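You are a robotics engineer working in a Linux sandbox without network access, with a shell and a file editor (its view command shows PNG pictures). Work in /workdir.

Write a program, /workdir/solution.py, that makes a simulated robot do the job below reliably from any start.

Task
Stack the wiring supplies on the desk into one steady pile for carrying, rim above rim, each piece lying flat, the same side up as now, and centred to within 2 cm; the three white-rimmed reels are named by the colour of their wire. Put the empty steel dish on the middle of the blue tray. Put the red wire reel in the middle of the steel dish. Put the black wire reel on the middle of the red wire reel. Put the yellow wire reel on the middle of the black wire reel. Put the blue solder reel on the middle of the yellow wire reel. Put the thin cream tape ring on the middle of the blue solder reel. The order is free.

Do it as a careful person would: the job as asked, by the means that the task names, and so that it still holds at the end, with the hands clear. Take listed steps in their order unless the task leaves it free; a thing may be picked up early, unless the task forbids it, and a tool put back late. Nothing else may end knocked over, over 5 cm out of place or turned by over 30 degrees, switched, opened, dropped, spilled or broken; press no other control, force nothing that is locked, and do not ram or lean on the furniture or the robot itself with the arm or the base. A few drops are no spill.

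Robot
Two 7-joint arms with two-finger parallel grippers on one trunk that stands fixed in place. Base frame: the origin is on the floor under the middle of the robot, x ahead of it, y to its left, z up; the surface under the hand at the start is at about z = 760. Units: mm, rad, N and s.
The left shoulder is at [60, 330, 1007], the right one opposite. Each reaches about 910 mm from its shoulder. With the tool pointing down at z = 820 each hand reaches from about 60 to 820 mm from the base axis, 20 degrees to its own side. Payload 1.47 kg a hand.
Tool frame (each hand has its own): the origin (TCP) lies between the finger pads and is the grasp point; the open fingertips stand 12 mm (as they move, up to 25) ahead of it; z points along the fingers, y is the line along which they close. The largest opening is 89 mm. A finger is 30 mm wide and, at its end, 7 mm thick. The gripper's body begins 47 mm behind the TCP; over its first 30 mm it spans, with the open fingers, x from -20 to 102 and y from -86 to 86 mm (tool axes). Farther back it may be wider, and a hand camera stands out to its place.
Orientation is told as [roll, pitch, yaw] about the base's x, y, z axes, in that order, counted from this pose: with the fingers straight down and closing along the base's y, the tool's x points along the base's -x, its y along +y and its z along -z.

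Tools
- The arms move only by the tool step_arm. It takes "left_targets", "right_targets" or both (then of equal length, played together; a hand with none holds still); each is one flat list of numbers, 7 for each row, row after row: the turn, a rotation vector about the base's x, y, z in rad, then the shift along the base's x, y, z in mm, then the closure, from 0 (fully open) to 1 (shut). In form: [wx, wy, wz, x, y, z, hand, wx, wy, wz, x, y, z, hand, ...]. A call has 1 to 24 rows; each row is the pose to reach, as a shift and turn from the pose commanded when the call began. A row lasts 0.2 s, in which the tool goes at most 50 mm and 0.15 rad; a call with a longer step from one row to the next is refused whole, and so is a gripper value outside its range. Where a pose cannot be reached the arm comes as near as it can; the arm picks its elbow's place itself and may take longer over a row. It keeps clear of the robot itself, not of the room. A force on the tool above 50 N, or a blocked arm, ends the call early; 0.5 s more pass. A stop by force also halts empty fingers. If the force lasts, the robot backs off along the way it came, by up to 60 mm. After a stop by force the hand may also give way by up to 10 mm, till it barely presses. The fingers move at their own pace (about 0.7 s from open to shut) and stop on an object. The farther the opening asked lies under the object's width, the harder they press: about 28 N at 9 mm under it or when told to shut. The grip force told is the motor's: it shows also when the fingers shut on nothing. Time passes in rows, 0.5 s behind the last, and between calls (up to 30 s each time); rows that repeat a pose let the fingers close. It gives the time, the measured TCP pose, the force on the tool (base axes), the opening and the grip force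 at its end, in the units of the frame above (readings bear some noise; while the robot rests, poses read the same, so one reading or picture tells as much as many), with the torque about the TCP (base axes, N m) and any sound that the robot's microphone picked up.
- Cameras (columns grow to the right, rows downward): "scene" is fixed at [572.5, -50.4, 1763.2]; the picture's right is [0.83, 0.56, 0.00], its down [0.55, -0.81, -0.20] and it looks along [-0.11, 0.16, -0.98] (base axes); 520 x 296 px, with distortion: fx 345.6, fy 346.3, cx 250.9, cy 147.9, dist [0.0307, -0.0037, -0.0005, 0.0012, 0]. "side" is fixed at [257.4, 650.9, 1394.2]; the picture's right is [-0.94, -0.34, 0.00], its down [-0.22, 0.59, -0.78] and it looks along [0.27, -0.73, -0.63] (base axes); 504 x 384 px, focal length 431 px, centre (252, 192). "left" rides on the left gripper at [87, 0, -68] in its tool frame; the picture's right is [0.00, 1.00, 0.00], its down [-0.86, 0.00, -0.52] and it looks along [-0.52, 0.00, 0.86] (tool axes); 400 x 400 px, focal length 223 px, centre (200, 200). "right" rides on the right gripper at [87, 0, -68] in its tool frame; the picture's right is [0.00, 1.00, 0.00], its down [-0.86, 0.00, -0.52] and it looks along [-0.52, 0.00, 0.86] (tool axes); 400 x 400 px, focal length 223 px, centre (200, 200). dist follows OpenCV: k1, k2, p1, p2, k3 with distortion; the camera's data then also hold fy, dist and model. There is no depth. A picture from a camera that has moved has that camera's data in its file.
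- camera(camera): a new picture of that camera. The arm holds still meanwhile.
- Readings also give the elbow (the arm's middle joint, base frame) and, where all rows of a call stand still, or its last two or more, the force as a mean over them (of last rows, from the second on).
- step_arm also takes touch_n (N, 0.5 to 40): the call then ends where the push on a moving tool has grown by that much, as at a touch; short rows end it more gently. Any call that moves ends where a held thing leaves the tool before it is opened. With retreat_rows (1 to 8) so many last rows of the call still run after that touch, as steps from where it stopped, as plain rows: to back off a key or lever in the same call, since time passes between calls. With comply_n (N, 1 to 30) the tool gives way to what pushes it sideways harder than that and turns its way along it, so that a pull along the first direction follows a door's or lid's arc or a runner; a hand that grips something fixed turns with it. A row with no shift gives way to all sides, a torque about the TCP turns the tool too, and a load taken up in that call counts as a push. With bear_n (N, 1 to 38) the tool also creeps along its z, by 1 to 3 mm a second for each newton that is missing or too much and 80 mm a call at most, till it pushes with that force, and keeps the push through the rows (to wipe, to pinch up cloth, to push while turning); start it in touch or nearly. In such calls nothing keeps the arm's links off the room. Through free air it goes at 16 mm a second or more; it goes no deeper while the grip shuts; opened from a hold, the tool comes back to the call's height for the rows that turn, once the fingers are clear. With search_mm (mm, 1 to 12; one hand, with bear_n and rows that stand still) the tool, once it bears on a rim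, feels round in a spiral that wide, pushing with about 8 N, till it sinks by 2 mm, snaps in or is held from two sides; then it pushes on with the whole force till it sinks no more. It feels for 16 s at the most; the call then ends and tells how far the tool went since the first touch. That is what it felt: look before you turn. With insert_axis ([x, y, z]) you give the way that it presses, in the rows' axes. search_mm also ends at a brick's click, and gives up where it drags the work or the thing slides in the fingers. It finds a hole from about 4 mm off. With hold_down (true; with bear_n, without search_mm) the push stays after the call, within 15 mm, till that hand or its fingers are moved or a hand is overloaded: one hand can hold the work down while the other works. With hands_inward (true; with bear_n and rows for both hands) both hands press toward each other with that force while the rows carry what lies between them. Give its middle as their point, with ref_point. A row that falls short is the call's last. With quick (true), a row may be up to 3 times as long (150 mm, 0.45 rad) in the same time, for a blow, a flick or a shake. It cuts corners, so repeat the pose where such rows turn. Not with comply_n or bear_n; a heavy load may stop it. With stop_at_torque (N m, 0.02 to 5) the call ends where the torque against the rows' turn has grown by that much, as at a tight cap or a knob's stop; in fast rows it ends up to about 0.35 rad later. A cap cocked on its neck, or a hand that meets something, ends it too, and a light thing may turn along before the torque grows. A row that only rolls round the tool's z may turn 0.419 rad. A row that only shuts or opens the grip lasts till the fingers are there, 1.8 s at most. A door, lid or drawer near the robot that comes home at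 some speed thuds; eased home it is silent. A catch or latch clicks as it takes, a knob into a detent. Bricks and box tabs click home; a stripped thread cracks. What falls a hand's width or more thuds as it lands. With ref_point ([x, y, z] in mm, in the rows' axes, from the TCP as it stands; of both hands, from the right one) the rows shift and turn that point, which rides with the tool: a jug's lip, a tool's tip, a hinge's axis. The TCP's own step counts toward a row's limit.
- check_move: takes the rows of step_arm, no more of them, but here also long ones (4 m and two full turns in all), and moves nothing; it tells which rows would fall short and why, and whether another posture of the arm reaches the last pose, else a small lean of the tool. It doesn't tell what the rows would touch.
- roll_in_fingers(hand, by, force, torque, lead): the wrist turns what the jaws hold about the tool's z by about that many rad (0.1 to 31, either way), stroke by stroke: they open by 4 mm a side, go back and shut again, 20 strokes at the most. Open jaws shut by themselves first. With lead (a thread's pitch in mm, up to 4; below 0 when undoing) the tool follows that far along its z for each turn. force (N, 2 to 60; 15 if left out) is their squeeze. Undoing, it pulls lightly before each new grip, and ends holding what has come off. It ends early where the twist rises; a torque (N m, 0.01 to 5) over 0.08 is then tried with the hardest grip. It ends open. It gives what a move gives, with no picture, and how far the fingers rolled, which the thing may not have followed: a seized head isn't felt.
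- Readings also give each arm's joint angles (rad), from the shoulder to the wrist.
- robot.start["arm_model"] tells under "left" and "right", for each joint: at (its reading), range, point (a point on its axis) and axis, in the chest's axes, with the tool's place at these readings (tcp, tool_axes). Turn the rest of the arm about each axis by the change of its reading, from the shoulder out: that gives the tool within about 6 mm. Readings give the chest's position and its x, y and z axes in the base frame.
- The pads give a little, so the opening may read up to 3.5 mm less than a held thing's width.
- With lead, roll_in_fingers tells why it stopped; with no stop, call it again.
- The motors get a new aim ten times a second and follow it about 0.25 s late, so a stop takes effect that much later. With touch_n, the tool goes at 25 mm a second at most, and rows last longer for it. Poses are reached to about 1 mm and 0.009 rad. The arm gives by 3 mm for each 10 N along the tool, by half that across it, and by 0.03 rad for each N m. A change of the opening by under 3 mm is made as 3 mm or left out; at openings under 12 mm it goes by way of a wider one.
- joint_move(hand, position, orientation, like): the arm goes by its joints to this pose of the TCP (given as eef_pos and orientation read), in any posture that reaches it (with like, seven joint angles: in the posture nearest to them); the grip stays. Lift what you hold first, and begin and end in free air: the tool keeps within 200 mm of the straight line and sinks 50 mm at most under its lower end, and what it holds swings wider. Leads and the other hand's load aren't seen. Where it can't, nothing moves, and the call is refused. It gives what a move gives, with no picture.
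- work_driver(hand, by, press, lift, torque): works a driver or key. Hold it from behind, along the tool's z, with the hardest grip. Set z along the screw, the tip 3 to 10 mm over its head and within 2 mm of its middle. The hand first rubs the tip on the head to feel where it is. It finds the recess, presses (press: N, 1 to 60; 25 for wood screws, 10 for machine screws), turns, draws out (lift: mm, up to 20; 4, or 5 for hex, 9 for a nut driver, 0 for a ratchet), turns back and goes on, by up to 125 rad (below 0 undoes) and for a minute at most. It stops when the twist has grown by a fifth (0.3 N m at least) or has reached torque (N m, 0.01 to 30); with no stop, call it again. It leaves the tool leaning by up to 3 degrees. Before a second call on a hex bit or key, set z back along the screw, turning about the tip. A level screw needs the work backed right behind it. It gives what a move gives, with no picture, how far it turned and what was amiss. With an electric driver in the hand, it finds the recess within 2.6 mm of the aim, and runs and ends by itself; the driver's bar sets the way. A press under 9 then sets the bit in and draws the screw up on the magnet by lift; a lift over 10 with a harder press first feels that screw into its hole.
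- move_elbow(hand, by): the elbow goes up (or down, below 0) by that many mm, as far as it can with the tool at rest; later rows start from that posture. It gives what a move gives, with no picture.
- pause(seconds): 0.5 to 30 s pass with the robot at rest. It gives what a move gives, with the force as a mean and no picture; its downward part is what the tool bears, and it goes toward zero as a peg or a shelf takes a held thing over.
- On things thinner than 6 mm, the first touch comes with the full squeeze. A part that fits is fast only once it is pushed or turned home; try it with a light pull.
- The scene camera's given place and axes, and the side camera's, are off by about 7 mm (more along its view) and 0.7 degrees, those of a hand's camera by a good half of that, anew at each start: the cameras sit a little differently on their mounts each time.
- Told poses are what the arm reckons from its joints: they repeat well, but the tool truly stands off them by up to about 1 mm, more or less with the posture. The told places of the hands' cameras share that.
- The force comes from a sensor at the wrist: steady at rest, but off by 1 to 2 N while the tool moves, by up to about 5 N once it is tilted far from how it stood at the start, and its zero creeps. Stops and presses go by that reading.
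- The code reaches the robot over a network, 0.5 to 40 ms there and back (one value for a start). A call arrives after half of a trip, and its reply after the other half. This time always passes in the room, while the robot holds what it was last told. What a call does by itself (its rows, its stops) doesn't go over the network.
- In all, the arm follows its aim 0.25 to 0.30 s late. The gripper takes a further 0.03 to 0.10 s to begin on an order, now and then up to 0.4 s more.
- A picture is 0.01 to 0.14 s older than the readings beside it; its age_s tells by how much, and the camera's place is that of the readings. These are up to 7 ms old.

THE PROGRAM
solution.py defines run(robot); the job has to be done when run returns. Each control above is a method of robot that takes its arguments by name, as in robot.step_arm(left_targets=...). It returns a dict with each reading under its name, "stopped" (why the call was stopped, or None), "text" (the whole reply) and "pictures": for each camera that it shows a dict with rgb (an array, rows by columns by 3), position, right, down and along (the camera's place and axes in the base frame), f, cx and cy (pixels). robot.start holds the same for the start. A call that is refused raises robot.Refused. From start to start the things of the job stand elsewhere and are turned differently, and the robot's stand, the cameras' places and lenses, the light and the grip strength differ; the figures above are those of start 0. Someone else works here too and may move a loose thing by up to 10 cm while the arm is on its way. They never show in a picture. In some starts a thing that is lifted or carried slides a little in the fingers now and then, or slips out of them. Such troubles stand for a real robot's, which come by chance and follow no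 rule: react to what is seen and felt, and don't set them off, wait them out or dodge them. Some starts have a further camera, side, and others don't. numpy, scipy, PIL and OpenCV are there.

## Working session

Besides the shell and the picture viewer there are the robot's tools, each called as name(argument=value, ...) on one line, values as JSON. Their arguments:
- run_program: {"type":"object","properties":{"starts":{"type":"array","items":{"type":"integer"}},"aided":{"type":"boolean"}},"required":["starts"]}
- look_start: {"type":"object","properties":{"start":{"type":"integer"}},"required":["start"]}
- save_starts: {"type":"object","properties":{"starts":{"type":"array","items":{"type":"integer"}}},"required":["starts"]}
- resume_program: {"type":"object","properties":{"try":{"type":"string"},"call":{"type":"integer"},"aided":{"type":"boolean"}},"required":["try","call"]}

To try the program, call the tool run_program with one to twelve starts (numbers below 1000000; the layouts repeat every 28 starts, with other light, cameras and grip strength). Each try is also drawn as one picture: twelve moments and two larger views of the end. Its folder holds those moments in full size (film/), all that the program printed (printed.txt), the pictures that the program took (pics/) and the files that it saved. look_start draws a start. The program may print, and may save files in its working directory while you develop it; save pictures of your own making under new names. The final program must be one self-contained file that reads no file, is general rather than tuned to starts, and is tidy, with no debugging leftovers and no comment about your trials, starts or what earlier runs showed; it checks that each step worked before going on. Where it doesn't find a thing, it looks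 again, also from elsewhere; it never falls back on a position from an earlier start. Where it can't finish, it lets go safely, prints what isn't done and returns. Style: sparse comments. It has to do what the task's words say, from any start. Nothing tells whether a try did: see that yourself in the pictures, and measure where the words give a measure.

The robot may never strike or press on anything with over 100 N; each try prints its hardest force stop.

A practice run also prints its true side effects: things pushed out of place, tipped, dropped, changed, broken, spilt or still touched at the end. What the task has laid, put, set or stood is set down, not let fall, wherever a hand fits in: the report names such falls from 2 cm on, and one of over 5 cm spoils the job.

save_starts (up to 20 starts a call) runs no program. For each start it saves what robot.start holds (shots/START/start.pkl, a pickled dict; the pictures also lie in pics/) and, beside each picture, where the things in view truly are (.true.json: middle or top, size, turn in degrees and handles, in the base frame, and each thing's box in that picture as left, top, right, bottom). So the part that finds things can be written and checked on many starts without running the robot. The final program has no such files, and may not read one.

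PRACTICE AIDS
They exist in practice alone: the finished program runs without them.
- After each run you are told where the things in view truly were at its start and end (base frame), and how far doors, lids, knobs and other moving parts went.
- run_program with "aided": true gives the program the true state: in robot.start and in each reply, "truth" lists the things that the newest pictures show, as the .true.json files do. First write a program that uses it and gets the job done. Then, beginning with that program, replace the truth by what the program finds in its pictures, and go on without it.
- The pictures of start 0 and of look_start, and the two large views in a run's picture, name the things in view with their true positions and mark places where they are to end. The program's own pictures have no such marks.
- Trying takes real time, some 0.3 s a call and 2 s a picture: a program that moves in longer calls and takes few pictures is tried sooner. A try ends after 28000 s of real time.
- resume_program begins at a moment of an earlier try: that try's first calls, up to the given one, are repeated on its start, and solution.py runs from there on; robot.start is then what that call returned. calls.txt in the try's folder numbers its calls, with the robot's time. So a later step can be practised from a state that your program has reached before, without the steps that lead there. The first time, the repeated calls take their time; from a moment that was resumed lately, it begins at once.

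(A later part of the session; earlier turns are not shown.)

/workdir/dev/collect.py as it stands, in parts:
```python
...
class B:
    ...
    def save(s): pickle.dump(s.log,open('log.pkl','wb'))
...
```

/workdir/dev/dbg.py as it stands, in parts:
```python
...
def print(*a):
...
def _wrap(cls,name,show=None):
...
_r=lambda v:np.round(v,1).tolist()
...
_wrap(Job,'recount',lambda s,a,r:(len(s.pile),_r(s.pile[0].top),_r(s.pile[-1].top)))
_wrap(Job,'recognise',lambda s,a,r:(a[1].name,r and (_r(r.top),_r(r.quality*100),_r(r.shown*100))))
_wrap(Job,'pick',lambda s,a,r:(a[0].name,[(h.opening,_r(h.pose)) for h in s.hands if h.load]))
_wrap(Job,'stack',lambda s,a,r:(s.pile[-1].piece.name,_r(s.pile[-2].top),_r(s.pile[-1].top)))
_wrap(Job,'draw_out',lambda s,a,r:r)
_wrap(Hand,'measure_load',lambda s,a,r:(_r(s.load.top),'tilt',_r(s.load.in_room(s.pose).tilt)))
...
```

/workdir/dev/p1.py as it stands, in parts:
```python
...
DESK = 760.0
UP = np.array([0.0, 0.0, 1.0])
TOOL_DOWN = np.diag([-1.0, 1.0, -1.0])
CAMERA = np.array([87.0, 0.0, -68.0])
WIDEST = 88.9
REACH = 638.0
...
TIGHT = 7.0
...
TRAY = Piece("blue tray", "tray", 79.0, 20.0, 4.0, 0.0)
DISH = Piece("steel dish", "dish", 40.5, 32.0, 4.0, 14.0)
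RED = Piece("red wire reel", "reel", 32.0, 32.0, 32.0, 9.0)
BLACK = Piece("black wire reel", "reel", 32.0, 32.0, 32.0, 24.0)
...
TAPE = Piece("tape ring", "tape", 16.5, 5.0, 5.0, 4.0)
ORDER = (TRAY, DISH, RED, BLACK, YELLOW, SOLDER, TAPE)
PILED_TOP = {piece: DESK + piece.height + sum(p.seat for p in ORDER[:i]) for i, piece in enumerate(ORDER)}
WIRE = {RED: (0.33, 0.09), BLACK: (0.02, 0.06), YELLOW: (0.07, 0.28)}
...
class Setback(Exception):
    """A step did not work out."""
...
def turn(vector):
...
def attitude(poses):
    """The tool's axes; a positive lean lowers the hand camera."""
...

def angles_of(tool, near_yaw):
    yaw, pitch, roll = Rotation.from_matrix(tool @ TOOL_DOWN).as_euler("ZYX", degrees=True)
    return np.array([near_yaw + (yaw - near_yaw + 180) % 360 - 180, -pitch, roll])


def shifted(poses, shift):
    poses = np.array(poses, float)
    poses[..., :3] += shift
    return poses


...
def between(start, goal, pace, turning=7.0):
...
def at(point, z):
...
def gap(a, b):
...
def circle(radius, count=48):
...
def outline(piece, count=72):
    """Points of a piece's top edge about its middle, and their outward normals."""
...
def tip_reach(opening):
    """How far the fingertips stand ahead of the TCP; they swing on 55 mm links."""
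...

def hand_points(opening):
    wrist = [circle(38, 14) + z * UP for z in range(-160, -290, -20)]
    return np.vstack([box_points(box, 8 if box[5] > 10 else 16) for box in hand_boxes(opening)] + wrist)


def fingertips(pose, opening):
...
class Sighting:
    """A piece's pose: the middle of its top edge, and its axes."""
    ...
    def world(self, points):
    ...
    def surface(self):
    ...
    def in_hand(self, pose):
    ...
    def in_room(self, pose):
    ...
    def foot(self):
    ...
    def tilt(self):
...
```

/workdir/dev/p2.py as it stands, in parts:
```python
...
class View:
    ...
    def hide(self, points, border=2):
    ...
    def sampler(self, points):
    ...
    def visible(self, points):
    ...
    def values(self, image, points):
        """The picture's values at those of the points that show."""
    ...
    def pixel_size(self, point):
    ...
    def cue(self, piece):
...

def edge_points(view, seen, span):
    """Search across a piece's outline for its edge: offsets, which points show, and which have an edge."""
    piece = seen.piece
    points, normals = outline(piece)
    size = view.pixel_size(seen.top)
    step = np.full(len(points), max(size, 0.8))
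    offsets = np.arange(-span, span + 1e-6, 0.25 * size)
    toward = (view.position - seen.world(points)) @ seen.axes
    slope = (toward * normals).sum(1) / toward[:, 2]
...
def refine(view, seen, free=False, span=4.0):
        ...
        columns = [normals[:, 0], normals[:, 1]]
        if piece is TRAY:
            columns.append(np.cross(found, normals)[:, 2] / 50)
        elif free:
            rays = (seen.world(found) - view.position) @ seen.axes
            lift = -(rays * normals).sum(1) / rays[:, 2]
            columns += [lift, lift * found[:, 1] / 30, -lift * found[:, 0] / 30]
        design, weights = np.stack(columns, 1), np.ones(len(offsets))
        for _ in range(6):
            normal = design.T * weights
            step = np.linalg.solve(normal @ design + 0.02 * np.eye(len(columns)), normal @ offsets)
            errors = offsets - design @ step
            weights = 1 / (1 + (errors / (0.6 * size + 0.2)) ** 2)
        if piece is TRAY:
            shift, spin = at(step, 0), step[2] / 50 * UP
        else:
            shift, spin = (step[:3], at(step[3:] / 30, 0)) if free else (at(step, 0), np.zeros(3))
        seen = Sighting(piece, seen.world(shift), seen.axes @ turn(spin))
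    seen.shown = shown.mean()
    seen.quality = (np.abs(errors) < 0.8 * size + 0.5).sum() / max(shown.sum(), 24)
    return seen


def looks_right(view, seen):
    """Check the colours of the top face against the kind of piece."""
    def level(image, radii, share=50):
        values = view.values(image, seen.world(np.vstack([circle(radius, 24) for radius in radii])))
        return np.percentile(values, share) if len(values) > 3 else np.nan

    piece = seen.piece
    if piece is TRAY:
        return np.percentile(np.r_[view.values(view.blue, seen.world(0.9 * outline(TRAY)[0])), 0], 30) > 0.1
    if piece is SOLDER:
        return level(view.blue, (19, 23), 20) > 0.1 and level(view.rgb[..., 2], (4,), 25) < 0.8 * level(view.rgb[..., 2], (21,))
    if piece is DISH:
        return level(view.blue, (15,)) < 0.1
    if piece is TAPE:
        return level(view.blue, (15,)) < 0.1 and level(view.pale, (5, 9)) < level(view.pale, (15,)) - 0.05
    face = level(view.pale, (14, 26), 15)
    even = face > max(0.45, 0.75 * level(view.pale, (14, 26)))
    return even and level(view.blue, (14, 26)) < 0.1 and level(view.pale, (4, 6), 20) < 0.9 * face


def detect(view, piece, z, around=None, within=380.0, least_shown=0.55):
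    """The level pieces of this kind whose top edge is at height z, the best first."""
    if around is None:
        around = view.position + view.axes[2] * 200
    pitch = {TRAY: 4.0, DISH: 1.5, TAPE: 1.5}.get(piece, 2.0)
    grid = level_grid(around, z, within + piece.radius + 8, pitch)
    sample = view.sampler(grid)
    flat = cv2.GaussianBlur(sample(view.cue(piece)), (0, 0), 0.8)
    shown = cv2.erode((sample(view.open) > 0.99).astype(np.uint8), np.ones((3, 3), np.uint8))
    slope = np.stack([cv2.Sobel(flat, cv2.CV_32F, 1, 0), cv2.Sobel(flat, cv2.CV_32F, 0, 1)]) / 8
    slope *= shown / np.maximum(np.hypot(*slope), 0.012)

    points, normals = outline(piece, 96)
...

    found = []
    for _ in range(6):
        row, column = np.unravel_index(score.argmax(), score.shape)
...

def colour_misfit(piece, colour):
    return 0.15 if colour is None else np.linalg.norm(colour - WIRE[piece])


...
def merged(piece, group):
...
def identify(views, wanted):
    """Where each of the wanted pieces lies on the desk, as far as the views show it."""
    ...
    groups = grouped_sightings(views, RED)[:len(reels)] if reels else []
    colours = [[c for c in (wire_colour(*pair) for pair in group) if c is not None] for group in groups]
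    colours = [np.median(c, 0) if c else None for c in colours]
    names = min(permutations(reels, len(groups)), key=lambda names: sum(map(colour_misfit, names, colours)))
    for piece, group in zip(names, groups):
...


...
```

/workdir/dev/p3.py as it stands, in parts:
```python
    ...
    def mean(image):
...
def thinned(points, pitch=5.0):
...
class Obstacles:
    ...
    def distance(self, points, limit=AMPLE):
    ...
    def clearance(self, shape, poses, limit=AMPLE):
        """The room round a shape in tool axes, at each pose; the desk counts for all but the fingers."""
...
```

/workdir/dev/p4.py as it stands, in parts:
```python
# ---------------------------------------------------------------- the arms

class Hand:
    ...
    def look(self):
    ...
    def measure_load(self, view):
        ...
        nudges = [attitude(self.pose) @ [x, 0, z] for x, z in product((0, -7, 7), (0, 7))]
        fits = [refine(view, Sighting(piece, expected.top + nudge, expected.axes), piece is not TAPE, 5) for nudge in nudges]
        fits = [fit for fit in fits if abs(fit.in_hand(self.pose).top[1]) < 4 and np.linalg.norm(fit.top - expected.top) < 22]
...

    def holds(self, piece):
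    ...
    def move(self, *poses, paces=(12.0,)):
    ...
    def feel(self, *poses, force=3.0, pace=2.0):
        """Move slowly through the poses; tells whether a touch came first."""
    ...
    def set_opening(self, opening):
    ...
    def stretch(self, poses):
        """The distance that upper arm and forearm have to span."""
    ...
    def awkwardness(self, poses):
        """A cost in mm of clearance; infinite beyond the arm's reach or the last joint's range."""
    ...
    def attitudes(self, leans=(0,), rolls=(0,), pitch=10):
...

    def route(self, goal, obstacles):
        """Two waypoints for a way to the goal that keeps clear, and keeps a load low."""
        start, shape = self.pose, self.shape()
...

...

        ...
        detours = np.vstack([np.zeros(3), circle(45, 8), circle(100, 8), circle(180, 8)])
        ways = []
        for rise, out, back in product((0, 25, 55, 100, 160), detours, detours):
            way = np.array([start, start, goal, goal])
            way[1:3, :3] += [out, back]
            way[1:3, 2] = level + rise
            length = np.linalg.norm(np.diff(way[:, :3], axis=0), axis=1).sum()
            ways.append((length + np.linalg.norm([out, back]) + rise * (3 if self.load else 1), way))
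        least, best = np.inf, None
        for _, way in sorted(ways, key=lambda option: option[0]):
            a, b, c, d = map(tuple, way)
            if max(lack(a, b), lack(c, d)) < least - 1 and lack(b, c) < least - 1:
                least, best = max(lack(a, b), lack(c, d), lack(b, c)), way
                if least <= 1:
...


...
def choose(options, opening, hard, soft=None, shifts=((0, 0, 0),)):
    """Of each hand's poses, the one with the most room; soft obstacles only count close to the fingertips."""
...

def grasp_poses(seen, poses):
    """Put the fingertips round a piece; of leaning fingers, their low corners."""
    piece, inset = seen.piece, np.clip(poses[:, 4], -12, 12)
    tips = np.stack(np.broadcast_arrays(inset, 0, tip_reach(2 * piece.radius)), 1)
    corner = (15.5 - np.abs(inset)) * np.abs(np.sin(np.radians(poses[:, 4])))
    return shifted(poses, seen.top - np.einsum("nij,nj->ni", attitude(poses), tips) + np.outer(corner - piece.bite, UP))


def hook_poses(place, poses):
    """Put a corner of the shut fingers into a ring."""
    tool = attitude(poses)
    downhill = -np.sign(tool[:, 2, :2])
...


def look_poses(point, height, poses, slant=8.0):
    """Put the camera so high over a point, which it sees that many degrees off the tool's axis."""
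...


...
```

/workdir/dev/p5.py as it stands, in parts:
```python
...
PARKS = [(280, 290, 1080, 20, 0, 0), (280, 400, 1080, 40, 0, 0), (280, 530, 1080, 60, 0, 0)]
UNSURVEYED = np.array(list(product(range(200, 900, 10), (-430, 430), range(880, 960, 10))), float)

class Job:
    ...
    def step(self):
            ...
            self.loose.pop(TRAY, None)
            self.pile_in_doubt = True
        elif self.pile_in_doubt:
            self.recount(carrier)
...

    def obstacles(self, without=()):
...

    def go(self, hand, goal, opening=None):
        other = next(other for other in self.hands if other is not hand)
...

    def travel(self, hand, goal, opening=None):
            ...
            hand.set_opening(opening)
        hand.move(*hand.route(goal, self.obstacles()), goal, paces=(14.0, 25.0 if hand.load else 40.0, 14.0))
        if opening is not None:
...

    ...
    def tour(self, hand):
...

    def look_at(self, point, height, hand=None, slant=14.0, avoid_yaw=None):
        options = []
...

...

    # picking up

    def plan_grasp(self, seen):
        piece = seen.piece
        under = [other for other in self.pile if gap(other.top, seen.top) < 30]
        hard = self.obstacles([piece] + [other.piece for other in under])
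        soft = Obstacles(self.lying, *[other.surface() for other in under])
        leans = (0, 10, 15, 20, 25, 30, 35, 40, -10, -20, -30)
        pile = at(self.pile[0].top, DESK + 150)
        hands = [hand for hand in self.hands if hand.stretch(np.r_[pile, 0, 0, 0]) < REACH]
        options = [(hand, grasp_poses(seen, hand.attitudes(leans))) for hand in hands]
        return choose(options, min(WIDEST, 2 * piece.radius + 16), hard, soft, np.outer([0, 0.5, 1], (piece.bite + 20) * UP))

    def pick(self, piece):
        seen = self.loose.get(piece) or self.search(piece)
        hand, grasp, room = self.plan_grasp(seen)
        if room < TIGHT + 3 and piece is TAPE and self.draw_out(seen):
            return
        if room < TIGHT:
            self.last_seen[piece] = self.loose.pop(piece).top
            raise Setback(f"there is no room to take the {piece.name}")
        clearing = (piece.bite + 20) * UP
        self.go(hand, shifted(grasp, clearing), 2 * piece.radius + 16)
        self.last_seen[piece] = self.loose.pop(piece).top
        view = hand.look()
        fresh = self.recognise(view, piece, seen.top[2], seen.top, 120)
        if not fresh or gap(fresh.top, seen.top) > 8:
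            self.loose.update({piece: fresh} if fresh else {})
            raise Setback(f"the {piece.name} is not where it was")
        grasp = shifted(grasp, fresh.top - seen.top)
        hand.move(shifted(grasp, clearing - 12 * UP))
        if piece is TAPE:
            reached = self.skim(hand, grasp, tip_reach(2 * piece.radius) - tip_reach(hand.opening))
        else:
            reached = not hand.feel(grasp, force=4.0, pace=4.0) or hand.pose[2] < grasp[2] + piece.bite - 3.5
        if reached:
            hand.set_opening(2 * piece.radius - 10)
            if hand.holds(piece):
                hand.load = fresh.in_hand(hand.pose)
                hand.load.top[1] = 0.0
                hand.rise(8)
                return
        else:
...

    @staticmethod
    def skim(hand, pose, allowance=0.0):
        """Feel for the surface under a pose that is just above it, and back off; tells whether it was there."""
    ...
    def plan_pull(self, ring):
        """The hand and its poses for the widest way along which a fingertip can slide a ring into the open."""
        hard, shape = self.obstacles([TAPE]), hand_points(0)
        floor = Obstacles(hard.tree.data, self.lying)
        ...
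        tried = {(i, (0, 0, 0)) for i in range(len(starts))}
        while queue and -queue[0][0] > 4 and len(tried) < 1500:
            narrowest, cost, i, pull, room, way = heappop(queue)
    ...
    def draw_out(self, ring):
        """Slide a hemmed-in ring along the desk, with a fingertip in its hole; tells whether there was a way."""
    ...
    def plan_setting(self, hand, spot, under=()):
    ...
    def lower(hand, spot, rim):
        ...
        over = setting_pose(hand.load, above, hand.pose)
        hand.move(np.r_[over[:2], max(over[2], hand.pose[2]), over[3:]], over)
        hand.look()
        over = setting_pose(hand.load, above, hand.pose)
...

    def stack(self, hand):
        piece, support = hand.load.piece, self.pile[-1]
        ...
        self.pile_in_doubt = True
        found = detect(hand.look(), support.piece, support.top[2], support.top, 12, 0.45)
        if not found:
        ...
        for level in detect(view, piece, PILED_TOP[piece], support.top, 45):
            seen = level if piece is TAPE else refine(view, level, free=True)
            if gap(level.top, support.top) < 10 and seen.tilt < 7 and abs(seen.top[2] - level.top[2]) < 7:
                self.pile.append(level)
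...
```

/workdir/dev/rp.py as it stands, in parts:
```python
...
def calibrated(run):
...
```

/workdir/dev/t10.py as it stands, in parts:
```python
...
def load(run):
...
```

View /workdir/dev/o.png

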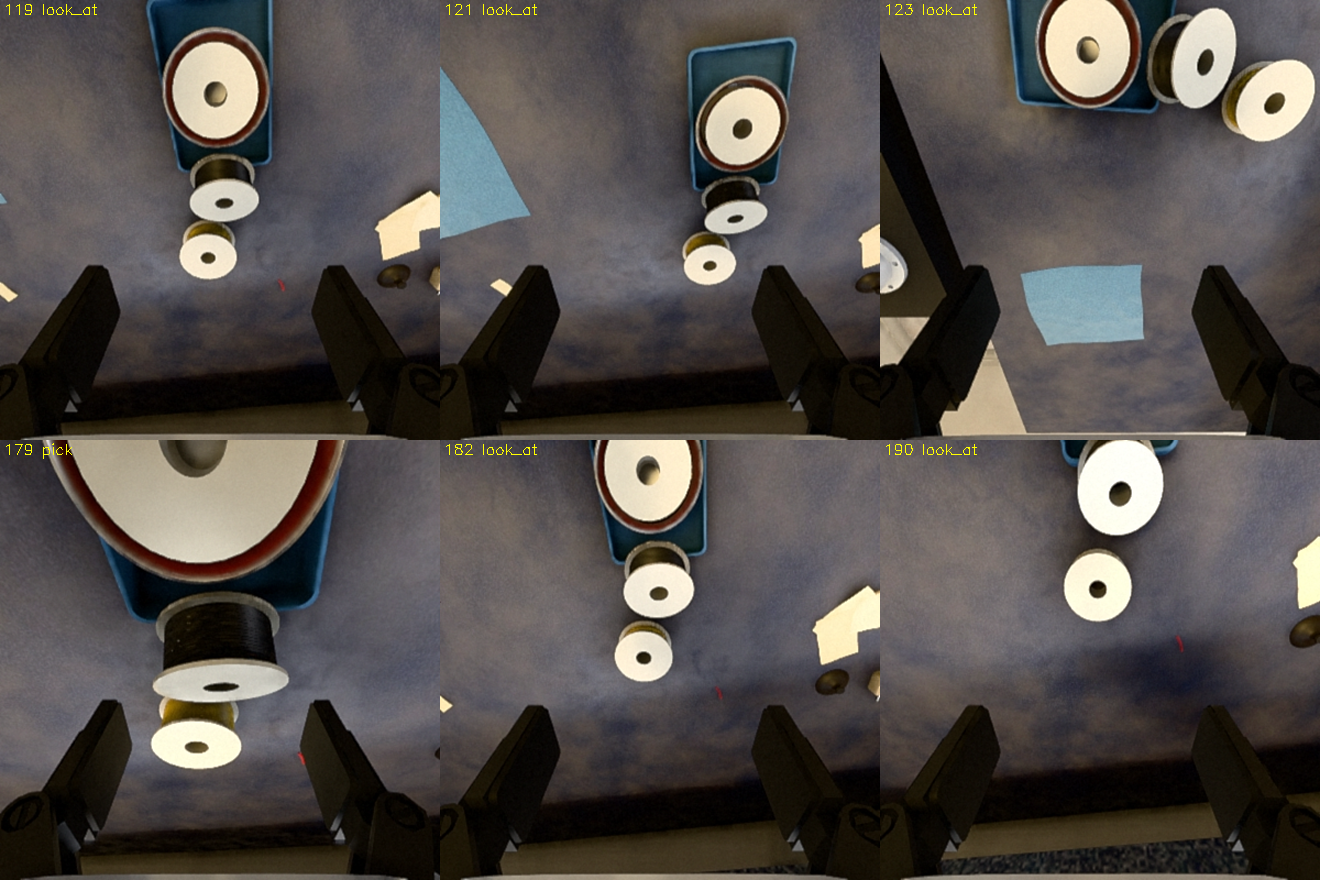

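```bash
cd /workdir/dev; cp p2.py p2_b.py; cp p5.py p5_b.py; cp p4.py p4_b.py 2>/dev/null; python3 - <<'E'
s=open('p1.py').read()
old=s[s.index("def angles_of"):s.index("def shifted")]
s=s.replace(old,'''def angles_of(tool, near_yaw):
    angles = Rotation.from_matrix(tool @ TOOL_DOWN).as_euler("ZYX", degrees=True) * [1, -1, 1]
    angles[..., 0] = near_yaw + (angles[..., 0] - near_yaw + 180) % 360 - 180
    return angles


''')
open('p1.py','w').write(s)

s=open('p2.py').read()
old=s[s.index("def edge_points"):s.index("def looks_right")]
new='''def edge_offsets(view, seen, span, least_pixels):
    """Search across a piece's outline for its edge.

    A row for each point of the outline: whether it shows, whether it has an edge, the edge's offset,
    the size of a pixel, and how far a shift or turn of the piece would move the outline there.
    """
    piece = seen.piece
    points, normals = outline(piece)
    size = view.pixel_size(seen.top)
    span, step = max(span, least_pixels * size), np.full(len(points), max(size, 0.8))
    offsets = np.arange(-span, span + 1e-6, 0.25 * size)
    toward = (view.position - seen.world(points)) @ seen.axes
    facing = toward[:, 2] > 0.15 * np.linalg.norm(toward, axis=1)
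    slope = (toward * normals).sum(1) / np.maximum(toward[:, 2], 1)

    def across(shift):
        reach = offsets + shift[:, None]
        return view.sampler(seen.world(points[:, None] + reach[..., None] * normals[:, None]))(view.cue(piece))

    if piece is TRAY:
        points = points + np.maximum(0, piece.height * slope - 3)[:, None] * normals
    if piece is TAPE:
        points, band = points - 1.5 * normals - 2.5 * UP, 1.5 + 2.5 * np.abs(slope)
        inner, step = np.maximum(band - step, 0), band + step
        response = np.minimum(across(inner) - across(step), across(-inner) - across(-step))
    elif piece is DISH:
        points, step = points - 0.6 * normals, 0.8 + step
        response = across(0 * step) - 0.7 * across(step) - 0.3 * across(-step)
    else:
        response = across(-step) - across(step)
    margin = step[:, None] * normals
    shown = facing & view.visible(seen.world(points + 1.3 * margin)) & view.visible(seen.world(points - margin))
    best = (response * (1 - 0.4 * (offsets / span) ** 2)).argmax(1)
    strong = response[np.arange(len(best)), best] > (0.02 if piece is DISH else 0.035)
    outward = normals - slope[:, None] * UP
    return np.c_[shown, shown & strong, offsets[best], np.full(len(best), size), outward, np.cross(points, outward) / 30]


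def refine(views, seen, free=False, span=4.0):
    """Fit the outline to the pictures: in its plane or, if free, also in height and tilt."""
    piece = seen.piece
    unknowns = [0, 1, 5] if piece is TRAY else [0, 1, 2, 3, 4] if free else [0, 1]
    for reach in ((span, 3), (span, 3), (span / 2, 2), (1.5, 1.5)):
        table = np.vstack([edge_offsets(view, seen, *reach) for view in views])
        shown, edges = table[:, 0], table[table[:, 1] > 0]
        if len(edges) < 10:
            return Sighting(piece, seen.top, seen.axes)
        offsets, sizes, design = edges[:, 2], edges[:, 3], edges[:, 4:][:, unknowns]
        weights, step = np.ones(len(edges)), np.zeros(6)
        for _ in range(6):
            normal = design.T * weights
            step[unknowns] = np.linalg.solve(normal @ design + 0.02 * np.eye(len(unknowns)), normal @ offsets)
            errors = offsets - design @ step[unknowns]
            weights = 1 / (1 + (errors / (0.6 * sizes + 0.2)) ** 2)
        seen = Sighting(piece, seen.world(step[:3]), seen.axes @ turn(step[3:] / 30))
    seen.shown = shown.mean()
    seen.quality = (np.abs(errors) < 0.8 * sizes + 0.5).sum() / max(shown.sum(), 24)
    return seen


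'''
s=s.replace(old,new)
old=s[s.index("def detect(view"):s.index("    pitch = {TRAY: 4.0")]
s=s.replace(old,'''def candidates(view, piece, z, around, within, least_score):
    """Rough places where the picture has edges like those of the piece, lying level with its top at height z."""
''')
old=s[s.index("    found = []\n    for _ in range(6):"):s.index("def colour_misfit")]
new='''    for _ in range(6):
        row, column = np.unravel_index(score.argmax(), score.shape)
        if score[row, column] < least_score:
            break
        cv2.circle(score, (int(column), int(row)), int(0.5 * piece.radius / pitch), 0, -1)
        yield Sighting(piece, grid[row, column], spins[spin[row, column]])


def convincing(views, fits, around, within, least_quality, least_shown):
    found = []
    for seen in sorted(fits, key=lambda seen: -seen.quality * seen.shown):
        if seen.quality > least_quality and seen.shown > least_shown and gap(seen.top, around) < within:
            if all(gap(seen.top, other.top) > seen.piece.radius for other in found):
                found += [seen] if all(looks_right(view, seen) for view in views) else []
    return found


def detect(view, piece, z, around=None, within=380.0, least_shown=0.55):
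    """The level pieces of this kind whose top edge is at height z, the best first."""
    if around is None:
        around = view.position + view.axes[2] * 200
    fits = [refine([view], rough, span=8 if piece is TRAY else 3.5)
            for rough in candidates(view, piece, z, around, within, least_shown / 2)]
    return convincing([view], fits, around, within, 0.65, least_shown)


def detect_anyhow(views, piece, around, within):
    """The pieces of this kind, level or leaning on something, on which several views agree."""
    fits = []
    for view, lift in product(views, (4, 22)):
        for rough in candidates(view, piece, DESK + piece.height + lift, around, within, 0.15):
            for spin in np.vstack([np.zeros(3), circle(0.45, 6)]):
                fit = refine(views, refine(views, Sighting(piece, rough.top, turn(spin)), True, 9), True)
                if fit.tilt < 7 and abs(fit.foot[2] - DESK) < 5:
                    fit = refine(views, Sighting(piece, at(fit.top, DESK + piece.height)))
                fits += [fit] if fit.foot[2] > DESK - 1 and fit.tilt < 55 else []
    return convincing(views, fits, around, within, 0.75, 0.65)


def wire_colour(views, seen):
    """How red and how yellow the wire between a reel's flanges is; None if it doesn't show."""
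    colours = []
    for view in views:
        toward = (view.position - seen.top) @ seen.axes
        slope = np.hypot(*toward[:2]) / toward[2]
        if slope > 0.45:
            angles = np.arctan2(toward[1], toward[0]) + np.linspace(-0.6, 0.6, 9)
            points = [[26 * np.cos(a), 26 * np.sin(a), -depth] for a in angles for depth in np.linspace(5 + 7 / slope, 26, 4)]
            wire, face = view.values(view.rgb, seen.world(np.array(points))), view.values(view.rgb, seen.world(circle(20, 24)))
            if len(wire) > 26 and len(face) > 5:
                red, green, blue = np.median(wire, 0) / np.median(face, 0)
                colours.append(np.array([red - green, green - blue]) / (red + green + 0.25))
    return np.median(colours, 0) if colours else None


'''
s=s.replace(old,new)
old=s[s.index("    colours = [[c for c in"):s.index("    names = min(")]
s=s.replace(old,'''    colours = [wire_colour([view for view, _ in group], merged(RED, group)) for group in groups]
''')
open('p2.py','w').write(s)

s=open('p3.py').read()+open('p4.py').read()
s=s.replace("fits = [refine(view, Sighting","fits = [refine([view], Sighting")
old=s[s.index("def grasp_poses"):s.index("def hook_poses")]
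new='''def grasp_poses(seen, poses):
    """Put the fingertips round a piece, at these attitudes to it; of leaning fingers, their low corners."""
    piece, inset = seen.piece, np.clip(poses[:, 4], -12, 12)
    tips = np.stack(np.broadcast_arrays(inset, 0, tip_reach(2 * piece.radius)), 1)
    corner = (15.5 - np.abs(inset)) * np.abs(np.sin(np.radians(poses[:, 4])))
    places = np.outer(corner - piece.bite, UP) - np.einsum("nij,nj->ni", attitude(poses), tips)
    poses = np.c_[seen.world(places), angles_of(seen.axes @ attitude(poses), poses[:, 3])]
    return poses[[fingertips(pose, 2 * piece.radius)[:, 2].min() > DESK for pose in poses]] if seen.tilt else poses


'''
s=s.replace(old,new)
s=s.replace('''    def route(self, goal, obstacles):
        """Two waypoints for a way to the goal that keeps clear, and keeps a load low."""''','''    def route(self, goal, obstacles, floor):
        """Two waypoints for a way to the goal that keeps clear, and keeps a load low and over bare desk."""''')
old=s[s.index("        ways = []\n"):s.index("        least, best = np.inf, None")]
new='''        ways = []
        for out, back in product(detours, detours):
            way = np.array([start, shifted(start, out), shifted(goal, back), goal])
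            detour = np.linalg.norm([out, back])
            if self.load:
                track = np.linspace(way[:-1, :3], way[1:, :3], 24)
                detour += 8 * floor.hazard(self.load.piece, track).mean(0) @ gap(way[:-1], way[1:])
            for rise in (0, 25, 55, 100, 160):
                way[1:3, 2] = level + rise
                length = np.linalg.norm(np.diff(way[:, :3], axis=0), axis=1).sum()
                ways.append((length + detour + rise * (3 if self.load else 1), way.copy()))
'''
s=s.replace(old,new)
s=s.replace('''# ---------------------------------------------------------------- the arms
''','''class Floor:
    """The desk seen from above."""

    def __init__(self, standing, lying):
        self.standing = Obstacles(thinned(standing[standing[:, 2] < DESK + 120] * [1, 1, 0], 3.0))
        self.lying = Obstacles(lying * [1, 1, 0])

    def hazard(self, piece, places):
        """From 0, where a piece has bare desk under it, to 1 over a thing that would tip it if it fell."""
        limit = piece.radius + 12
        standing, lying = [(limit - things.distance(places * [1, 1, 0], limit)) / 12 for things in (self.standing, self.lying)]
        return np.maximum(standing.clip(0, 1), 0.3 * lying.clip(0, 1))


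# ---------------------------------------------------------------- the arms
''')
i=s.index("# ---------------------------------------------------------------- the arms")
open('p3.py','w').write(s[:i]); open('p4.py','w').write(s[i:])

s=open('p5.py').read()
s=s.replace('''    def go(self, hand, goal''','''    def floor(self):
        return Floor(self.obstacles().tree.data, self.lying)

    def go(self, hand, goal''')
s=s.replace("hand.route(goal, self.obstacles())","hand.route(goal, self.obstacles(), self.floor())")
old=s[s.index("    def look_at(self"):s.index("    # picking up")]
new='''    def look_at(self, point, height, hand=None, unlike=()):
        options = []
        for each in [hand] if hand else self.hands:
            poses = look_poses(point, height, each.attitudes(each.pose[4:5] if each.load else (0, 15, 30)))
            for view in unlike:
                poses = poses[gap(poses[:, :3] + attitude(poses) @ CAMERA, view.position) > 0.4 * height]
            options.append((each, poses))
        choice = choose(options, WIDEST, self.obstacles())
        if choice.room < TIGHT:
            raise Setback("no place to look from")
        self.go(choice.hand, choice.pose, None if choice.hand.load else WIDEST)
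        return choice.hand.look()

    def hide_pile(self, view):
        for seen in self.pile[1:]:
            view.hide(seen.surface())
        return view

    def recognise(self, piece, views, sightings):
        """The first of these sightings that is the piece; other reels that turn up are noted."""
        for seen in sightings:
            if any(np.linalg.norm(seen.top - other.top) < 12 for other in self.pile[1:]):
                continue
            colour = wire_colour(views, seen) if piece in WIRE else None
            name = min(WIRE, key=lambda reel: colour_misfit(reel, colour))
            if colour_misfit(name, colour) > 0.14:
                if all(gap(seen.top, other.top) > 25 for other in self.loose.values()):
                    return seen
            elif name is piece:
                return seen
            elif name not in ORDER[:len(self.pile)]:
                self.loose[name] = Sighting(name, seen.top, seen.axes)
        return None

    def search(self, piece):
        """Look for a piece round where it last was, from several sides, and then all over the desk."""
        place, views, seen = self.last_seen.pop(piece, None), [], None
        while place is not None and not seen and len(views) < 3:
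            views.append(self.look_at(at(place, DESK), 260, unlike=views))
            for other in views[:-1] if piece is not TRAY else ():
                pair = [other, views[-1]]
                seen = seen or self.recognise(piece, pair, detect_anyhow(pair, piece, place, 160))
        for view in map(self.hide_pile, views):
            seen = seen or self.recognise(piece, [view], detect(view, piece, DESK + piece.height, place, 250))
        if seen:
            self.loose[piece] = seen
        else:
            views = [self.hide_pile(view) for hand in self.hands for view in self.tour(hand)]
            self.loose.update(identify(views, ORDER[len(self.pile):]))
        if piece not in self.loose:
            raise Setback(f"the {piece.name} is not to be seen")
        return self.loose[piece]

    def recount(self, hand=None):
        """Look at the pile from above to see where it stands and how far it is built."""
        place = self.pile[0].top
        view = self.look_at(at(place, self.pile[-1].top[2]), 220, hand)
        unmasked = view.open
        for count in range(min(len(self.pile) + 1, len(ORDER)), 0, -1):
            piece, view.open = ORDER[count - 1], unmasked
            for top in detect(view, piece, PILED_TOP[piece], place, 150, 0.4 if piece is TRAY else 0.55):
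                view.open = unmasked.copy()
                for lower in ORDER[1:count]:
                    view.hide(Sighting(lower, at(top.top, PILED_TOP[lower])).surface())
                for tray in detect(view, TRAY, PILED_TOP[TRAY], top.top, 36, 0.3):
                    if gap(top.top, tray.top) > OFF_CENTRE:
                        self.loose[piece], count = top, count - 1
                    self.last_seen.update({seen.piece: place for seen in self.pile[count:]})
                    self.pile = [tray] + [Sighting(p, at(tray.top, PILED_TOP[p])) for p in ORDER[1:count]]
                    self.loose = {p: seen for p, seen in self.loose.items() if p not in ORDER[:count]}
                    self.pile_in_doubt = False
                    return
        self.last_seen.update({seen.piece: place for seen in self.pile})
        self.pile = []
        raise Setback("the tray is not where it was")

'''
s=s.replace(old,new)
old=s[s.index("    def plan_grasp(self"):s.index("    @staticmethod\n    def skim")]
new='''    def plan_grasp(self, seen):
        piece = seen.piece
        under = [other for other in self.pile
                 if gap(other.top, seen.top) < piece.radius + other.piece.radius and other.top[2] < seen.top[2] + 3]
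        hard = self.obstacles([piece] + [other.piece for other in under])
        soft = Obstacles(self.lying, *[other.surface() for other in under])
        leans = (0, 10, 15, 20, 25, 30, 35, 40, -10, -20, -30)
        pile = at(self.pile[0].top, DESK + 150)
        hands = [hand for hand in self.hands if hand.stretch(np.r_[pile, 0, 0, 0]) < REACH]
        options = [(hand, grasp_poses(seen, hand.attitudes(leans))) for hand in hands]
        way_in = np.outer([0, 0.5, 1], (piece.bite + 20) * seen.axes[:, 2])
        return choose(options, min(WIDEST, 2 * piece.radius + 16), hard, soft, way_in)

    def pick(self, piece):
        seen = self.loose.get(piece) or self.search(piece)
        hand, grasp, room = self.plan_grasp(seen)
        if room < TIGHT + 3 and piece is TAPE and self.draw_out(seen):
            return
        if room < TIGHT:
            self.last_seen[piece] = self.loose.pop(piece).top
            raise Setback(f"there is no room to take the {piece.name}")
        axis = seen.axes[:, 2]
        self.go(hand, shifted(grasp, (piece.bite + 20) * axis), 2 * piece.radius + 16)
        self.last_seen[piece] = self.loose.pop(piece).top
        view = hand.look()
        if seen.tilt:
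            fresh = next(iter(convincing([view], [refine([view], seen)], seen.top, 8, 0.5, 0.4)), None)
        else:
            fresh = self.recognise(piece, [view], detect(view, piece, seen.top[2], seen.top, 120))
        if not fresh or gap(fresh.top, seen.top) > 8:
            self.loose.update({piece: fresh} if fresh else {})
            raise Setback(f"the {piece.name} is not where it was")
        grasp = shifted(grasp, fresh.top - seen.top)
        hand.move(shifted(grasp, (piece.bite + 8) * axis))
        if piece is TAPE:
            reached = self.skim(hand, grasp, tip_reach(2 * piece.radius) - tip_reach(hand.opening))
        else:
            reached = not hand.feel(grasp, force=4.0, pace=4.0) or (hand.pose - grasp)[:3] @ axis < piece.bite - 3.5
        if reached:
            hand.set_opening(2 * piece.radius - 10)
            if hand.holds(piece):
                hand.load = fresh.in_hand(hand.pose)
                hand.load.top[1] = 0.0
                hand.rise(8)
                return
        else:
            self.lying = np.vstack([self.lying, fingertips(hand.pose, hand.opening)])
        hand.set_opening(2 * piece.radius + 16)
        hand.move(shifted(grasp, (piece.bite + 20) * axis))
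        raise Setback(f"the fingers missed the {piece.name}")

'''
s=s.replace(old,new)
s=s.replace("queue[0][0] > 4","queue[0][0] > 3").replace("hard, shape = self.obstacles([TAPE]), hand_points(0)","hard, shape = self.obstacles([TAPE]), hand_points(0, 11)")
s=s.replace('''        hand.move(np.r_[over[:2], max(over[2], hand.pose[2]), over[3:]], over)
''','''        hand.move(np.r_[over[:2], max(over[2], hand.pose[2]), over[3:]], over, paces=(22.0, 12.0))
''')
old=s[s.index("    def stack(self, hand):"):s.index("        self.pile_in_doubt = True\n        found = detect(hand.look()")]
new='''    def plan_lookout(self, hand, over, support):
        """A pose beside the pile, with bare desk under the load if possible, from which the camera sees the support."""
        view, rim = hand.look(), outline(support.piece)[0]
        shifts = np.vstack([circle(radius, 24) + rise * UP for radius in range(50, 131, 10) for rise in (0, 20, 45, 80)])
        poses = shifted([over] * len(shifts), shifts)
        shown = np.array([view.visible(support.in_hand(pose).in_room(view.pose).world(rim)).mean() for pose in poses])
        cost = 0.4 * np.linalg.norm(shifts, axis=1) + 0.3 * shifts[:, 2] + 0.03 * gap(poses, hand.pose)
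        cost += 50 * self.floor().hazard(hand.load.piece, hand.load.in_room(over).top + shifts)
        cost += 500 * np.maximum(0, (0.55 if support.piece is TRAY else 0.7) - shown) + hand.awkwardness(poses)
        hard, shape = self.obstacles([seen.piece for seen in self.pile]), hand.shape()
        for i in np.argsort(cost)[:200]:
            if cost[i] < np.inf and hard.clearance(shape, between(poses[i], over, 20)).min() > TIGHT + 5:
                return poses[i]
        raise Setback("there is no way to the pile")

    def stack(self, hand):
        piece, support = hand.load.piece, self.pile[-1]
        sunk = (support.piece.height - support.piece.seat) * UP
        pose = self.plan_setting(hand, support.top - sunk, self.pile)
        self.go(hand, self.plan_lookout(hand, shifted(pose, sunk + 10 * UP), support))
'''
s=s.replace(old,new)
s=s.replace("support.top, 12, 0.45)","support.top, 12, 0.4)").replace("refine(view, level, free=True)","refine([view], level, free=True)").replace("gap(level.top, support.top) < 10 and","gap(level.top, support.top) < OFF_CENTRE and")
s=s.replace("UNSURVEYED = ","OFF_CENTRE = 11.0\nUNSURVEYED = ")
open('p5.py','w').write(s)
s=open('p4.py').read()
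s=s.replace("def look_poses(point, height, poses, slant=8.0):","def look_poses(point, height, poses, slant=14.0):")
open('p4.py','w').write(s)
s=open('p1.py').read()
s=s.replace("def hand_points(opening):","def hand_points(opening, pitch=16):").replace("8 if box[5] > 10 else 16","8 if box[5] > 10 else pitch")
open('p1.py','w').write(s)
s=open('dbg.py').read()
s=s.replace("(a[1].name,r and (_r(r.top),","(a[0].name,len(a[1]),r and (_r(r.top),_r(r.tilt),")
s=s.replace("_wrap(Job,'draw_out'","_wrap(Job,'plan_lookout',lambda s,a,r:(_r(r[:3]-a[1][:3]),'hazard',_r(s.floor().hazard(a[0].load.piece,a[0].load.in_room(r).top))))\n_wrap(Job,'draw_out'")
open('dbg.py','w').write(s)
E
cat > t14.py <<'E'
from rp import *
V=calibrated('009_start33'); ids=[i for i in V if V[i].tag=='look_at' and i>118]
print(ids[:12])
for a,b in ((121,123),(119,123),(182,184),(190,196),(196,202)):
    if a not in V or b not in V: continue
    t=time.time(); F=detect_anyhow([V[a],V[b]],BLACK,np.array([465,-73,0]),160)
    print(a,b,V[a].position,V[b].position,'%.1f'%(time.time()-t))
    for s in F: print('   ',s.top,s.top-16*s.axes[:,2],round(s.tilt,1),'%.2f %.2f'%(s.quality,s.shown),np.round(100*(wire_colour([V[a],V[b]],s) if wire_colour([V[a],V[b]],s) is not None else 0)))
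E
python3 t14.py
```

```text
[119, 121, 123, 182, 184, 190, 196, 202, 204, 210, 216, 218]
121 123 [ 355.  -136.1 1028.4] [ 418.4  -86.3 1029.1] 2.0
    [499.8 -80.9 802.3] [493.2 -80.2 787.7] 24.4 1.00 1.00 [ 6. 14.]
    [ 571.5 -110.8  792. ] [ 571.5 -110.8  776. ] 0.0 0.99 1.00 [ 7. 27.]
    [408.9 -73.1 801.1] [409.3 -72.2 785.1] 3.2 1.00 0.93 0
119 123 [ 394.6  -67.5 1008.2] [ 418.4  -86.3 1029.1] 2.0
    [498.6 -80.7 804.7] [491.9 -80.4 790.2] 25.0 1.00 1.00 [ 6. 17.]
    [ 571.2 -110.9  792. ] [ 571.2 -110.9  776. ] 0.0 0.99 1.00 [ 6. 28.]
    [409.  -72.1 804.5] [408.4 -74.1 788.7] 7.5 1.00 0.93 0
182 184 [ 436.3  -70.2 1029.4] [ 510.7  -21.2 1028.2] 1.9
    [ 571.1 -111.2  792. ] [ 571.1 -111.2  776. ] 0.0 1.00 1.00 [ 4. 13.]
    [499.4 -80.8 803.6] [492.9 -80.6 789. ] 24.0 1.00 1.00 [ 4. 11.]
    [409.4 -72.3 800.8] [408.3 -72.7 784.8] 4.2 1.00 0.84 0
190 196 [ 507.8  -98.  1028.6] [ 434.3  -67.2 1028.9] 1.9
    [ 571.2 -111.6  792. ] [ 571.2 -111.6  776. ] 0.0 1.00 1.00 [ 6. 26.]
    [499.3 -81.3 804.6] [492.7 -81.1 790. ] 24.2 0.99 0.94 [ 7. 16.]
196 202 [ 434.3  -67.2 1028.9] [ 441.4  -70.5 1027.9] 1.9
    [ 571.4 -111.9  792. ] [ 571.4 -111.9  776. ] 0.0 1.00 1.00 [ 6. 24.]
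    [498.4 -81.4 807. ] [491.6 -81.  792.5] 25.4 1.00 1.00 [ 6. 17.]
    [410.  -73.  803.4] [407.1 -73.6 787.7] 10.4 1.00 0.66 0
```

```bash
cd /workdir/dev; cat t5.py | head -30; cat > t15.py <<'E'
from rp import *
D=[]
for run in ['008_start0','008_start7','009_start29','009_start33','009_start39','009_start48','009_start53']:
    V=list(calibrated(run).values())[:24]; F=identify(V,ORDER); print(run,{p.name[:5]:s.top[:2].round().tolist() for p,s in F.items()})
    for k,p in enumerate(WIRE):
        for v in V:
            for s in detect(v,p,792,F[p].top,10):
                toward=v.position-s.top; slope=np.hypot(*toward[:2])/toward[2]; px=v.pixel_size(s.top)
                band=(26-6/slope)*slope/np.hypot(1,slope)/px
                if band<1: continue
                ang=np.arctan2(toward[1],toward[0])+np.linspace(-.6,.6,9)
                P=np.array([[[26*np.cos(a),26*np.sin(a),-d] for d in np.linspace(3+6/slope,29,7)[2:-2]] for a in ang]).reshape(-1,3)
                w=v.values(v.rgb,s.world(P)); f=v.values(v.rgb,s.world(circle(20,24)))
                if len(w)<20: continue
                r,g,b=np.median(w,0)/np.median(f,0); c=np.array([r-g,g-b])/(r+g+.25)
                o=wire_colour([v],s)
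                D.append((k,band,slope,*c,*(o if o is not None else (np.nan,np.nan))))
D=np.array(D); np.save('col.npy',D)
for lo,hi in((1,3),(3,4),(4,5),(5,7),(7,10),(10,99)):
    for k in range(3):
        d=D[(D[:,0]==k)&(D[:,1]>=lo)&(D[:,1]<hi)]
        if len(d): print(lo,hi,k,len(d),'new',(np.percentile(d[:,3:5],[0,50,100],axis=0)*100).T.round().tolist(),'old',(np.nanpercentile(d[:,5:7],[0,50,100],axis=0)*100).T.round().tolist())
E
python3 t15.py 2>&1 | grep -v Warn
```

```text
from rp import *
def tr(s):
    T=truth(s%28); g=lambda n:[t for t in T if t['name']==n]
    return dict(zip(ORDER,g('parts tray')+g('steel dish')+g('wire reel')+g('solder reel')+g('tape roll')))
if __name__=='__main__':
  for run,s in(('008_start0',0),('008_start7',7)):
    V=calibrated(run); T=tr(s)
    for i,v in V.items():
        if i>70: break
        t=T[TRAY]; seen=Sighting(TRAY,at(t['centre'],780),turn(np.radians(t['yaw'])*UP))
        f,n,o,sh,g=edge_points(v,seen,9)
        if sh.mean()>.6:
            tw=(v.position-seen.world(f))@seen.axes; sl=(tw*n).sum(1)/tw[:,2]
            print(i,v.tag,'px%.1f'%v.pixel_size(seen.top),[('%.1f/%.1f'%(np.median(o[k*18:k*18+18][g[k*18:k*18+18]]),sl[k*18+9]) if g[k*18:k*18+18].any() else None) for k in range(4)])
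    for P in ORDER[1:]:
        out=[]
        for i,v in V.items():
            seen=Sighting(P,at(T[P]['centre'],DESK+P.height))
            if v.pixel_size(seen.top)>1.2 or (i>55 and v.tag!='pick'): continue
            f,n,o,sh,g=edge_points(v,seen,4)
            if g.mean()>.85:
                c=np.linalg.lstsq(np.c_[n[g,:2],np.ones(g.sum())],o[g],rcond=None)[0]; out.append((v.tag[0],*c.round(1).tolist()))
        print(P.name,out)
  return fnb._ureduce(a,
008_start0 {'yello': [652.0, -73.0], 'red w': [608.0, 41.0], 'black': [494.0, -150.0], 'blue ': [490.0, -20.0], 'steel': [408.0, 168.0], 'tape ': [830.0, 123.0]}
008_start7 {'yello': [601.0, -166.0], 'red w': [550.0, -22.0], 'black': [461.0, -189.0], 'blue ': [285.0, -138.0], 'steel': [344.0, 238.0], 'tape ': [491.0, 100.0]}
009_start29 {'red w': [603.0, -2.0], 'yello': [597.0, -161.0], 'black': [509.0, -190.0], 'blue ': [362.0, -222.0], 'steel': [402.0, 221.0], 'tape ': [838.0, 282.0]}
009_start33 {'red w': [570.0, -1.0], 'yello': [571.0, -112.0], 'black': [384.0, -200.0], 'blue ': [410.0, -72.0], 'steel': [296.0, 143.0], 'tape ': [599.0, 208.0]}
009_start39 {'red w': [620.0, 50.0], 'yello': [618.0, -177.0], 'black': [413.0, -214.0], 'blue ': [338.0, -75.0], 'steel': [473.0, 228.0], 'tape ': [830.0, 252.0]}
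009_start48 {'yello': [658.0, -86.0], 'red w': [603.0, 91.0], 'black': [510.0, -117.0], 'blue ': [490.0, 30.0], 'steel': [358.0, 257.0], 'tape ': [650.0, 253.0]}
009_start53 {'yello': [646.0, -155.0], 'red w': [614.0, -16.0], 'black': [423.0, -221.0], 'blue ': [489.0, -71.0], 'steel': [533.0, 134.0], 'tape ': [846.0, 191.0]}
1 3 0 17 new [[-1.0, 0.0, 1.0], [-2.0, 0.0, 1.0]] old [[nan, nan, nan], [nan, nan, nan]]
1 3 1 5 new [[-1.0, -0.0, 0.0], [-1.0, -0.0, 0.0]] old [[nan, nan, nan], [nan, nan, nan]]
1 3 2 8 new [[-0.0, 0.0, 1.0], [-0.0, -0.0, 1.0]] old [[nan, nan, nan], [nan, nan, nan]]
3 4 0 3 new [[1.0, 1.0, 1.0], [-0.0, -0.0, 1.0]] old [[nan, nan, nan], [nan, nan, nan]]
3 4 1 3 new [[-1.0, -1.0, -0.0], [-1.0, -1.0, -0.0]] old [[nan, nan, nan], [nan, nan, nan]]
3 4 2 4 new [[-1.0, -0.0, 0.0], [-0.0, 0.0, 3.0]] old [[nan, nan, nan], [nan, nan, nan]]
4 5 0 2 new [[5.0, 7.0, 9.0], [2.0, 2.0, 3.0]] old [[7.0, 11.0, 15.0], [3.0, 3.0, 3.0]]
4 5 1 1 new [[1.0, 1.0, 1.0], [1.0, 1.0, 1.0]] old [[3.0, 3.0, 3.0], [4.0, 4.0, 4.0]]
4 5 2 8 new [[0.0, 2.0, 10.0], [1.0, 7.0, 16.0]] old [[2.0, 5.0, 9.0], [8.0, 14.0, 23.0]]
5 7 0 10 new [[5.0, 32.0, 39.0], [-0.0, 9.0, 12.0]] old [[11.0, 33.0, 39.0], [-0.0, 9.0, 12.0]]
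5 7 1 3 new [[4.0, 7.0, 9.0], [9.0, 12.0, 13.0]] old [[4.0, 7.0, 8.0], [7.0, 12.0, 14.0]]
5 7 2 20 new [[1.0, 6.0, 9.0], [4.0, 25.0, 32.0]] old [[2.0, 6.0, 10.0], [6.0, 26.0, 31.0]]
7 10 0 17 new [[31.0, 35.0, 43.0], [8.0, 12.0, 15.0]] old [[28.0, 33.0, 42.0], [7.0, 12.0, 15.0]]
7 10 1 10 new [[-2.0, 4.0, 8.0], [-6.0, 16.0, 19.0]] old [[-3.0, 5.0, 8.0], [-5.0, 15.0, 19.0]]
7 10 2 40 new [[2.0, 7.0, 12.0], [21.0, 31.0, 34.0]] old [[2.0, 6.0, 12.0], [21.0, 30.0, 34.0]]
10 99 0 27 new [[32.0, 36.0, 39.0], [5.0, 12.0, 14.0]] old [[29.0, 34.0, 38.0], [5.0, 12.0, 15.0]]
10 99 1 22 new [[-3.0, 4.0, 8.0], [-6.0, 11.0, 18.0]] old [[-3.0, 4.0, 7.0], [-6.0, 11.0, 18.0]]
10 99 2 12 new [[4.0, 8.0, 10.0], [30.0, 32.0, 34.0]] old [[4.0, 7.0, 10.0], [27.0, 30.0, 34.0]]
```

```bash
cd /workdir/dev; cat > t15.py <<'E'
from rp import *
import os
if not os.path.exists('reels.pkl'):
    S=[]
    for run in ['008_start0','008_start7','009_start29','009_start33','009_start39','009_start48','009_start53','007_start7']:
        V=list(calibrated(run).values())[:24]; F=identify(V,ORDER)
        for k,p in enumerate(WIRE):
            for v in V:
                for s in detect(v,p,792,F[p].top,10):
                    toward=v.position-s.top; slope=np.hypot(*toward[:2])/toward[2]; px=v.pixel_size(s.top)
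                    ang=np.arctan2(toward[1],toward[0])+np.linspace(-.6,.6,9)
                    P=s.world(np.array([[[26*np.cos(a),26*np.sin(a),-d] for d in np.arange(0,36.)] for a in ang]))
                    sm=v.sampler(P); f=v.values(v.rgb,s.world(circle(20,24)))
                    if (sm(v.open)>.99).mean()>.9: S.append((run,k,slope,px,np.median(sm(v.rgb),0),np.median(f,0)))
    pickle.dump(S,open('reels.pkl','wb'))
S=pickle.load(open('reels.pkl','rb'))
S.sort(key=lambda s:(s[1],s[2]))
cols=[]
for s in S:
    if s[2]<.3: continue
    cols.append(np.vstack([s[4],[[255*min(1,s[2]/2)]*3]*3]))
im=np.stack(cols,1).clip(0,255).astype(np.uint8); cv2.imwrite('o.png',cv2.resize(im[:,:,::-1],None,fx=6,fy=10,interpolation=0))
for k in range(3):
  for run in sorted({s[0] for s in S}):
    d=[s for s in S if s[1]==k and s[0]==run and s[2]>.7]
    if d: print(k,run,len(d),np.median([np.median(s[4][18:25],0) for s in d],0),np.median([s[5] for s in d],0))
E
python3 t15.py
```

```text
0 007_start7 5 [102.9  29.4   5.5] [239.6 232.  205.7]
0 008_start0 6 [93.5 24.6  4.4] [240.4 229.3 198.2]
0 008_start7 5 [99.2 30.7  4.6] [240. 233. 206.]
0 009_start29 6 [95.6 32.3  9.1] [244.5 239.9 223.5]
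0 009_start33 6 [94.4 26.1  4.4] [248.9 232.3 203.1]
0 009_start39 7 [102.9  32.1   6.5] [252.9 236.1 209.8]
0 009_start48 6 [119.2  39.6  11.9] [247.  237.3 217.2]
0 009_start53 6 [84.5 26.2  5.9] [220.5 236.5 213.3]
1 007_start7 5 [29.4 22.5  3.3] [254.5 240.  198.7]
1 008_start0 6 [25.4 19.6  2.3] [241.7 222.7 191.7]
1 008_start7 5 [29.9 22.8  3.4] [254.7 239.7 198.9]
1 009_start29 6 [31.3 24.2  4. ] [244.6 234.8 207.8]
1 009_start33 1 [18.4 12.4  3.8] [252.1 230.5 192.6]
1 009_start39 3 [37.7 32.6 20.4] [254.9 245.6 203.8]
1 009_start48 7 [40.6 30.1  5.3] [254.6 237.7 211.5]
1 009_start53 4 [20.7 15.3  7.8] [234.9 223.8 186.2]
2 007_start7 7 [133.7 105.7   8.1] [254.7 247.5 212.2]
2 008_start0 7 [105.7  83.3   3.5] [238.7 229.  198.6]
2 008_start7 7 [135.4 103.4   6.2] [254.7 247.5 212.3]
2 009_start29 6 [112.1  91.4   7.3] [250.8 241.7 212.5]
2 009_start33 4 [108.9  85.6   3.9] [251.7 234.  204.5]
2 009_start39 5 [100.4  77.9   3. ] [235.6 217.4 188. ]
2 009_start48 8 [149.1 111.3  10. ] [254.4 240.4 215.1]
2 009_start53 6 [102.3  87.2   5.3] [231.7 232.7 196.9]
```

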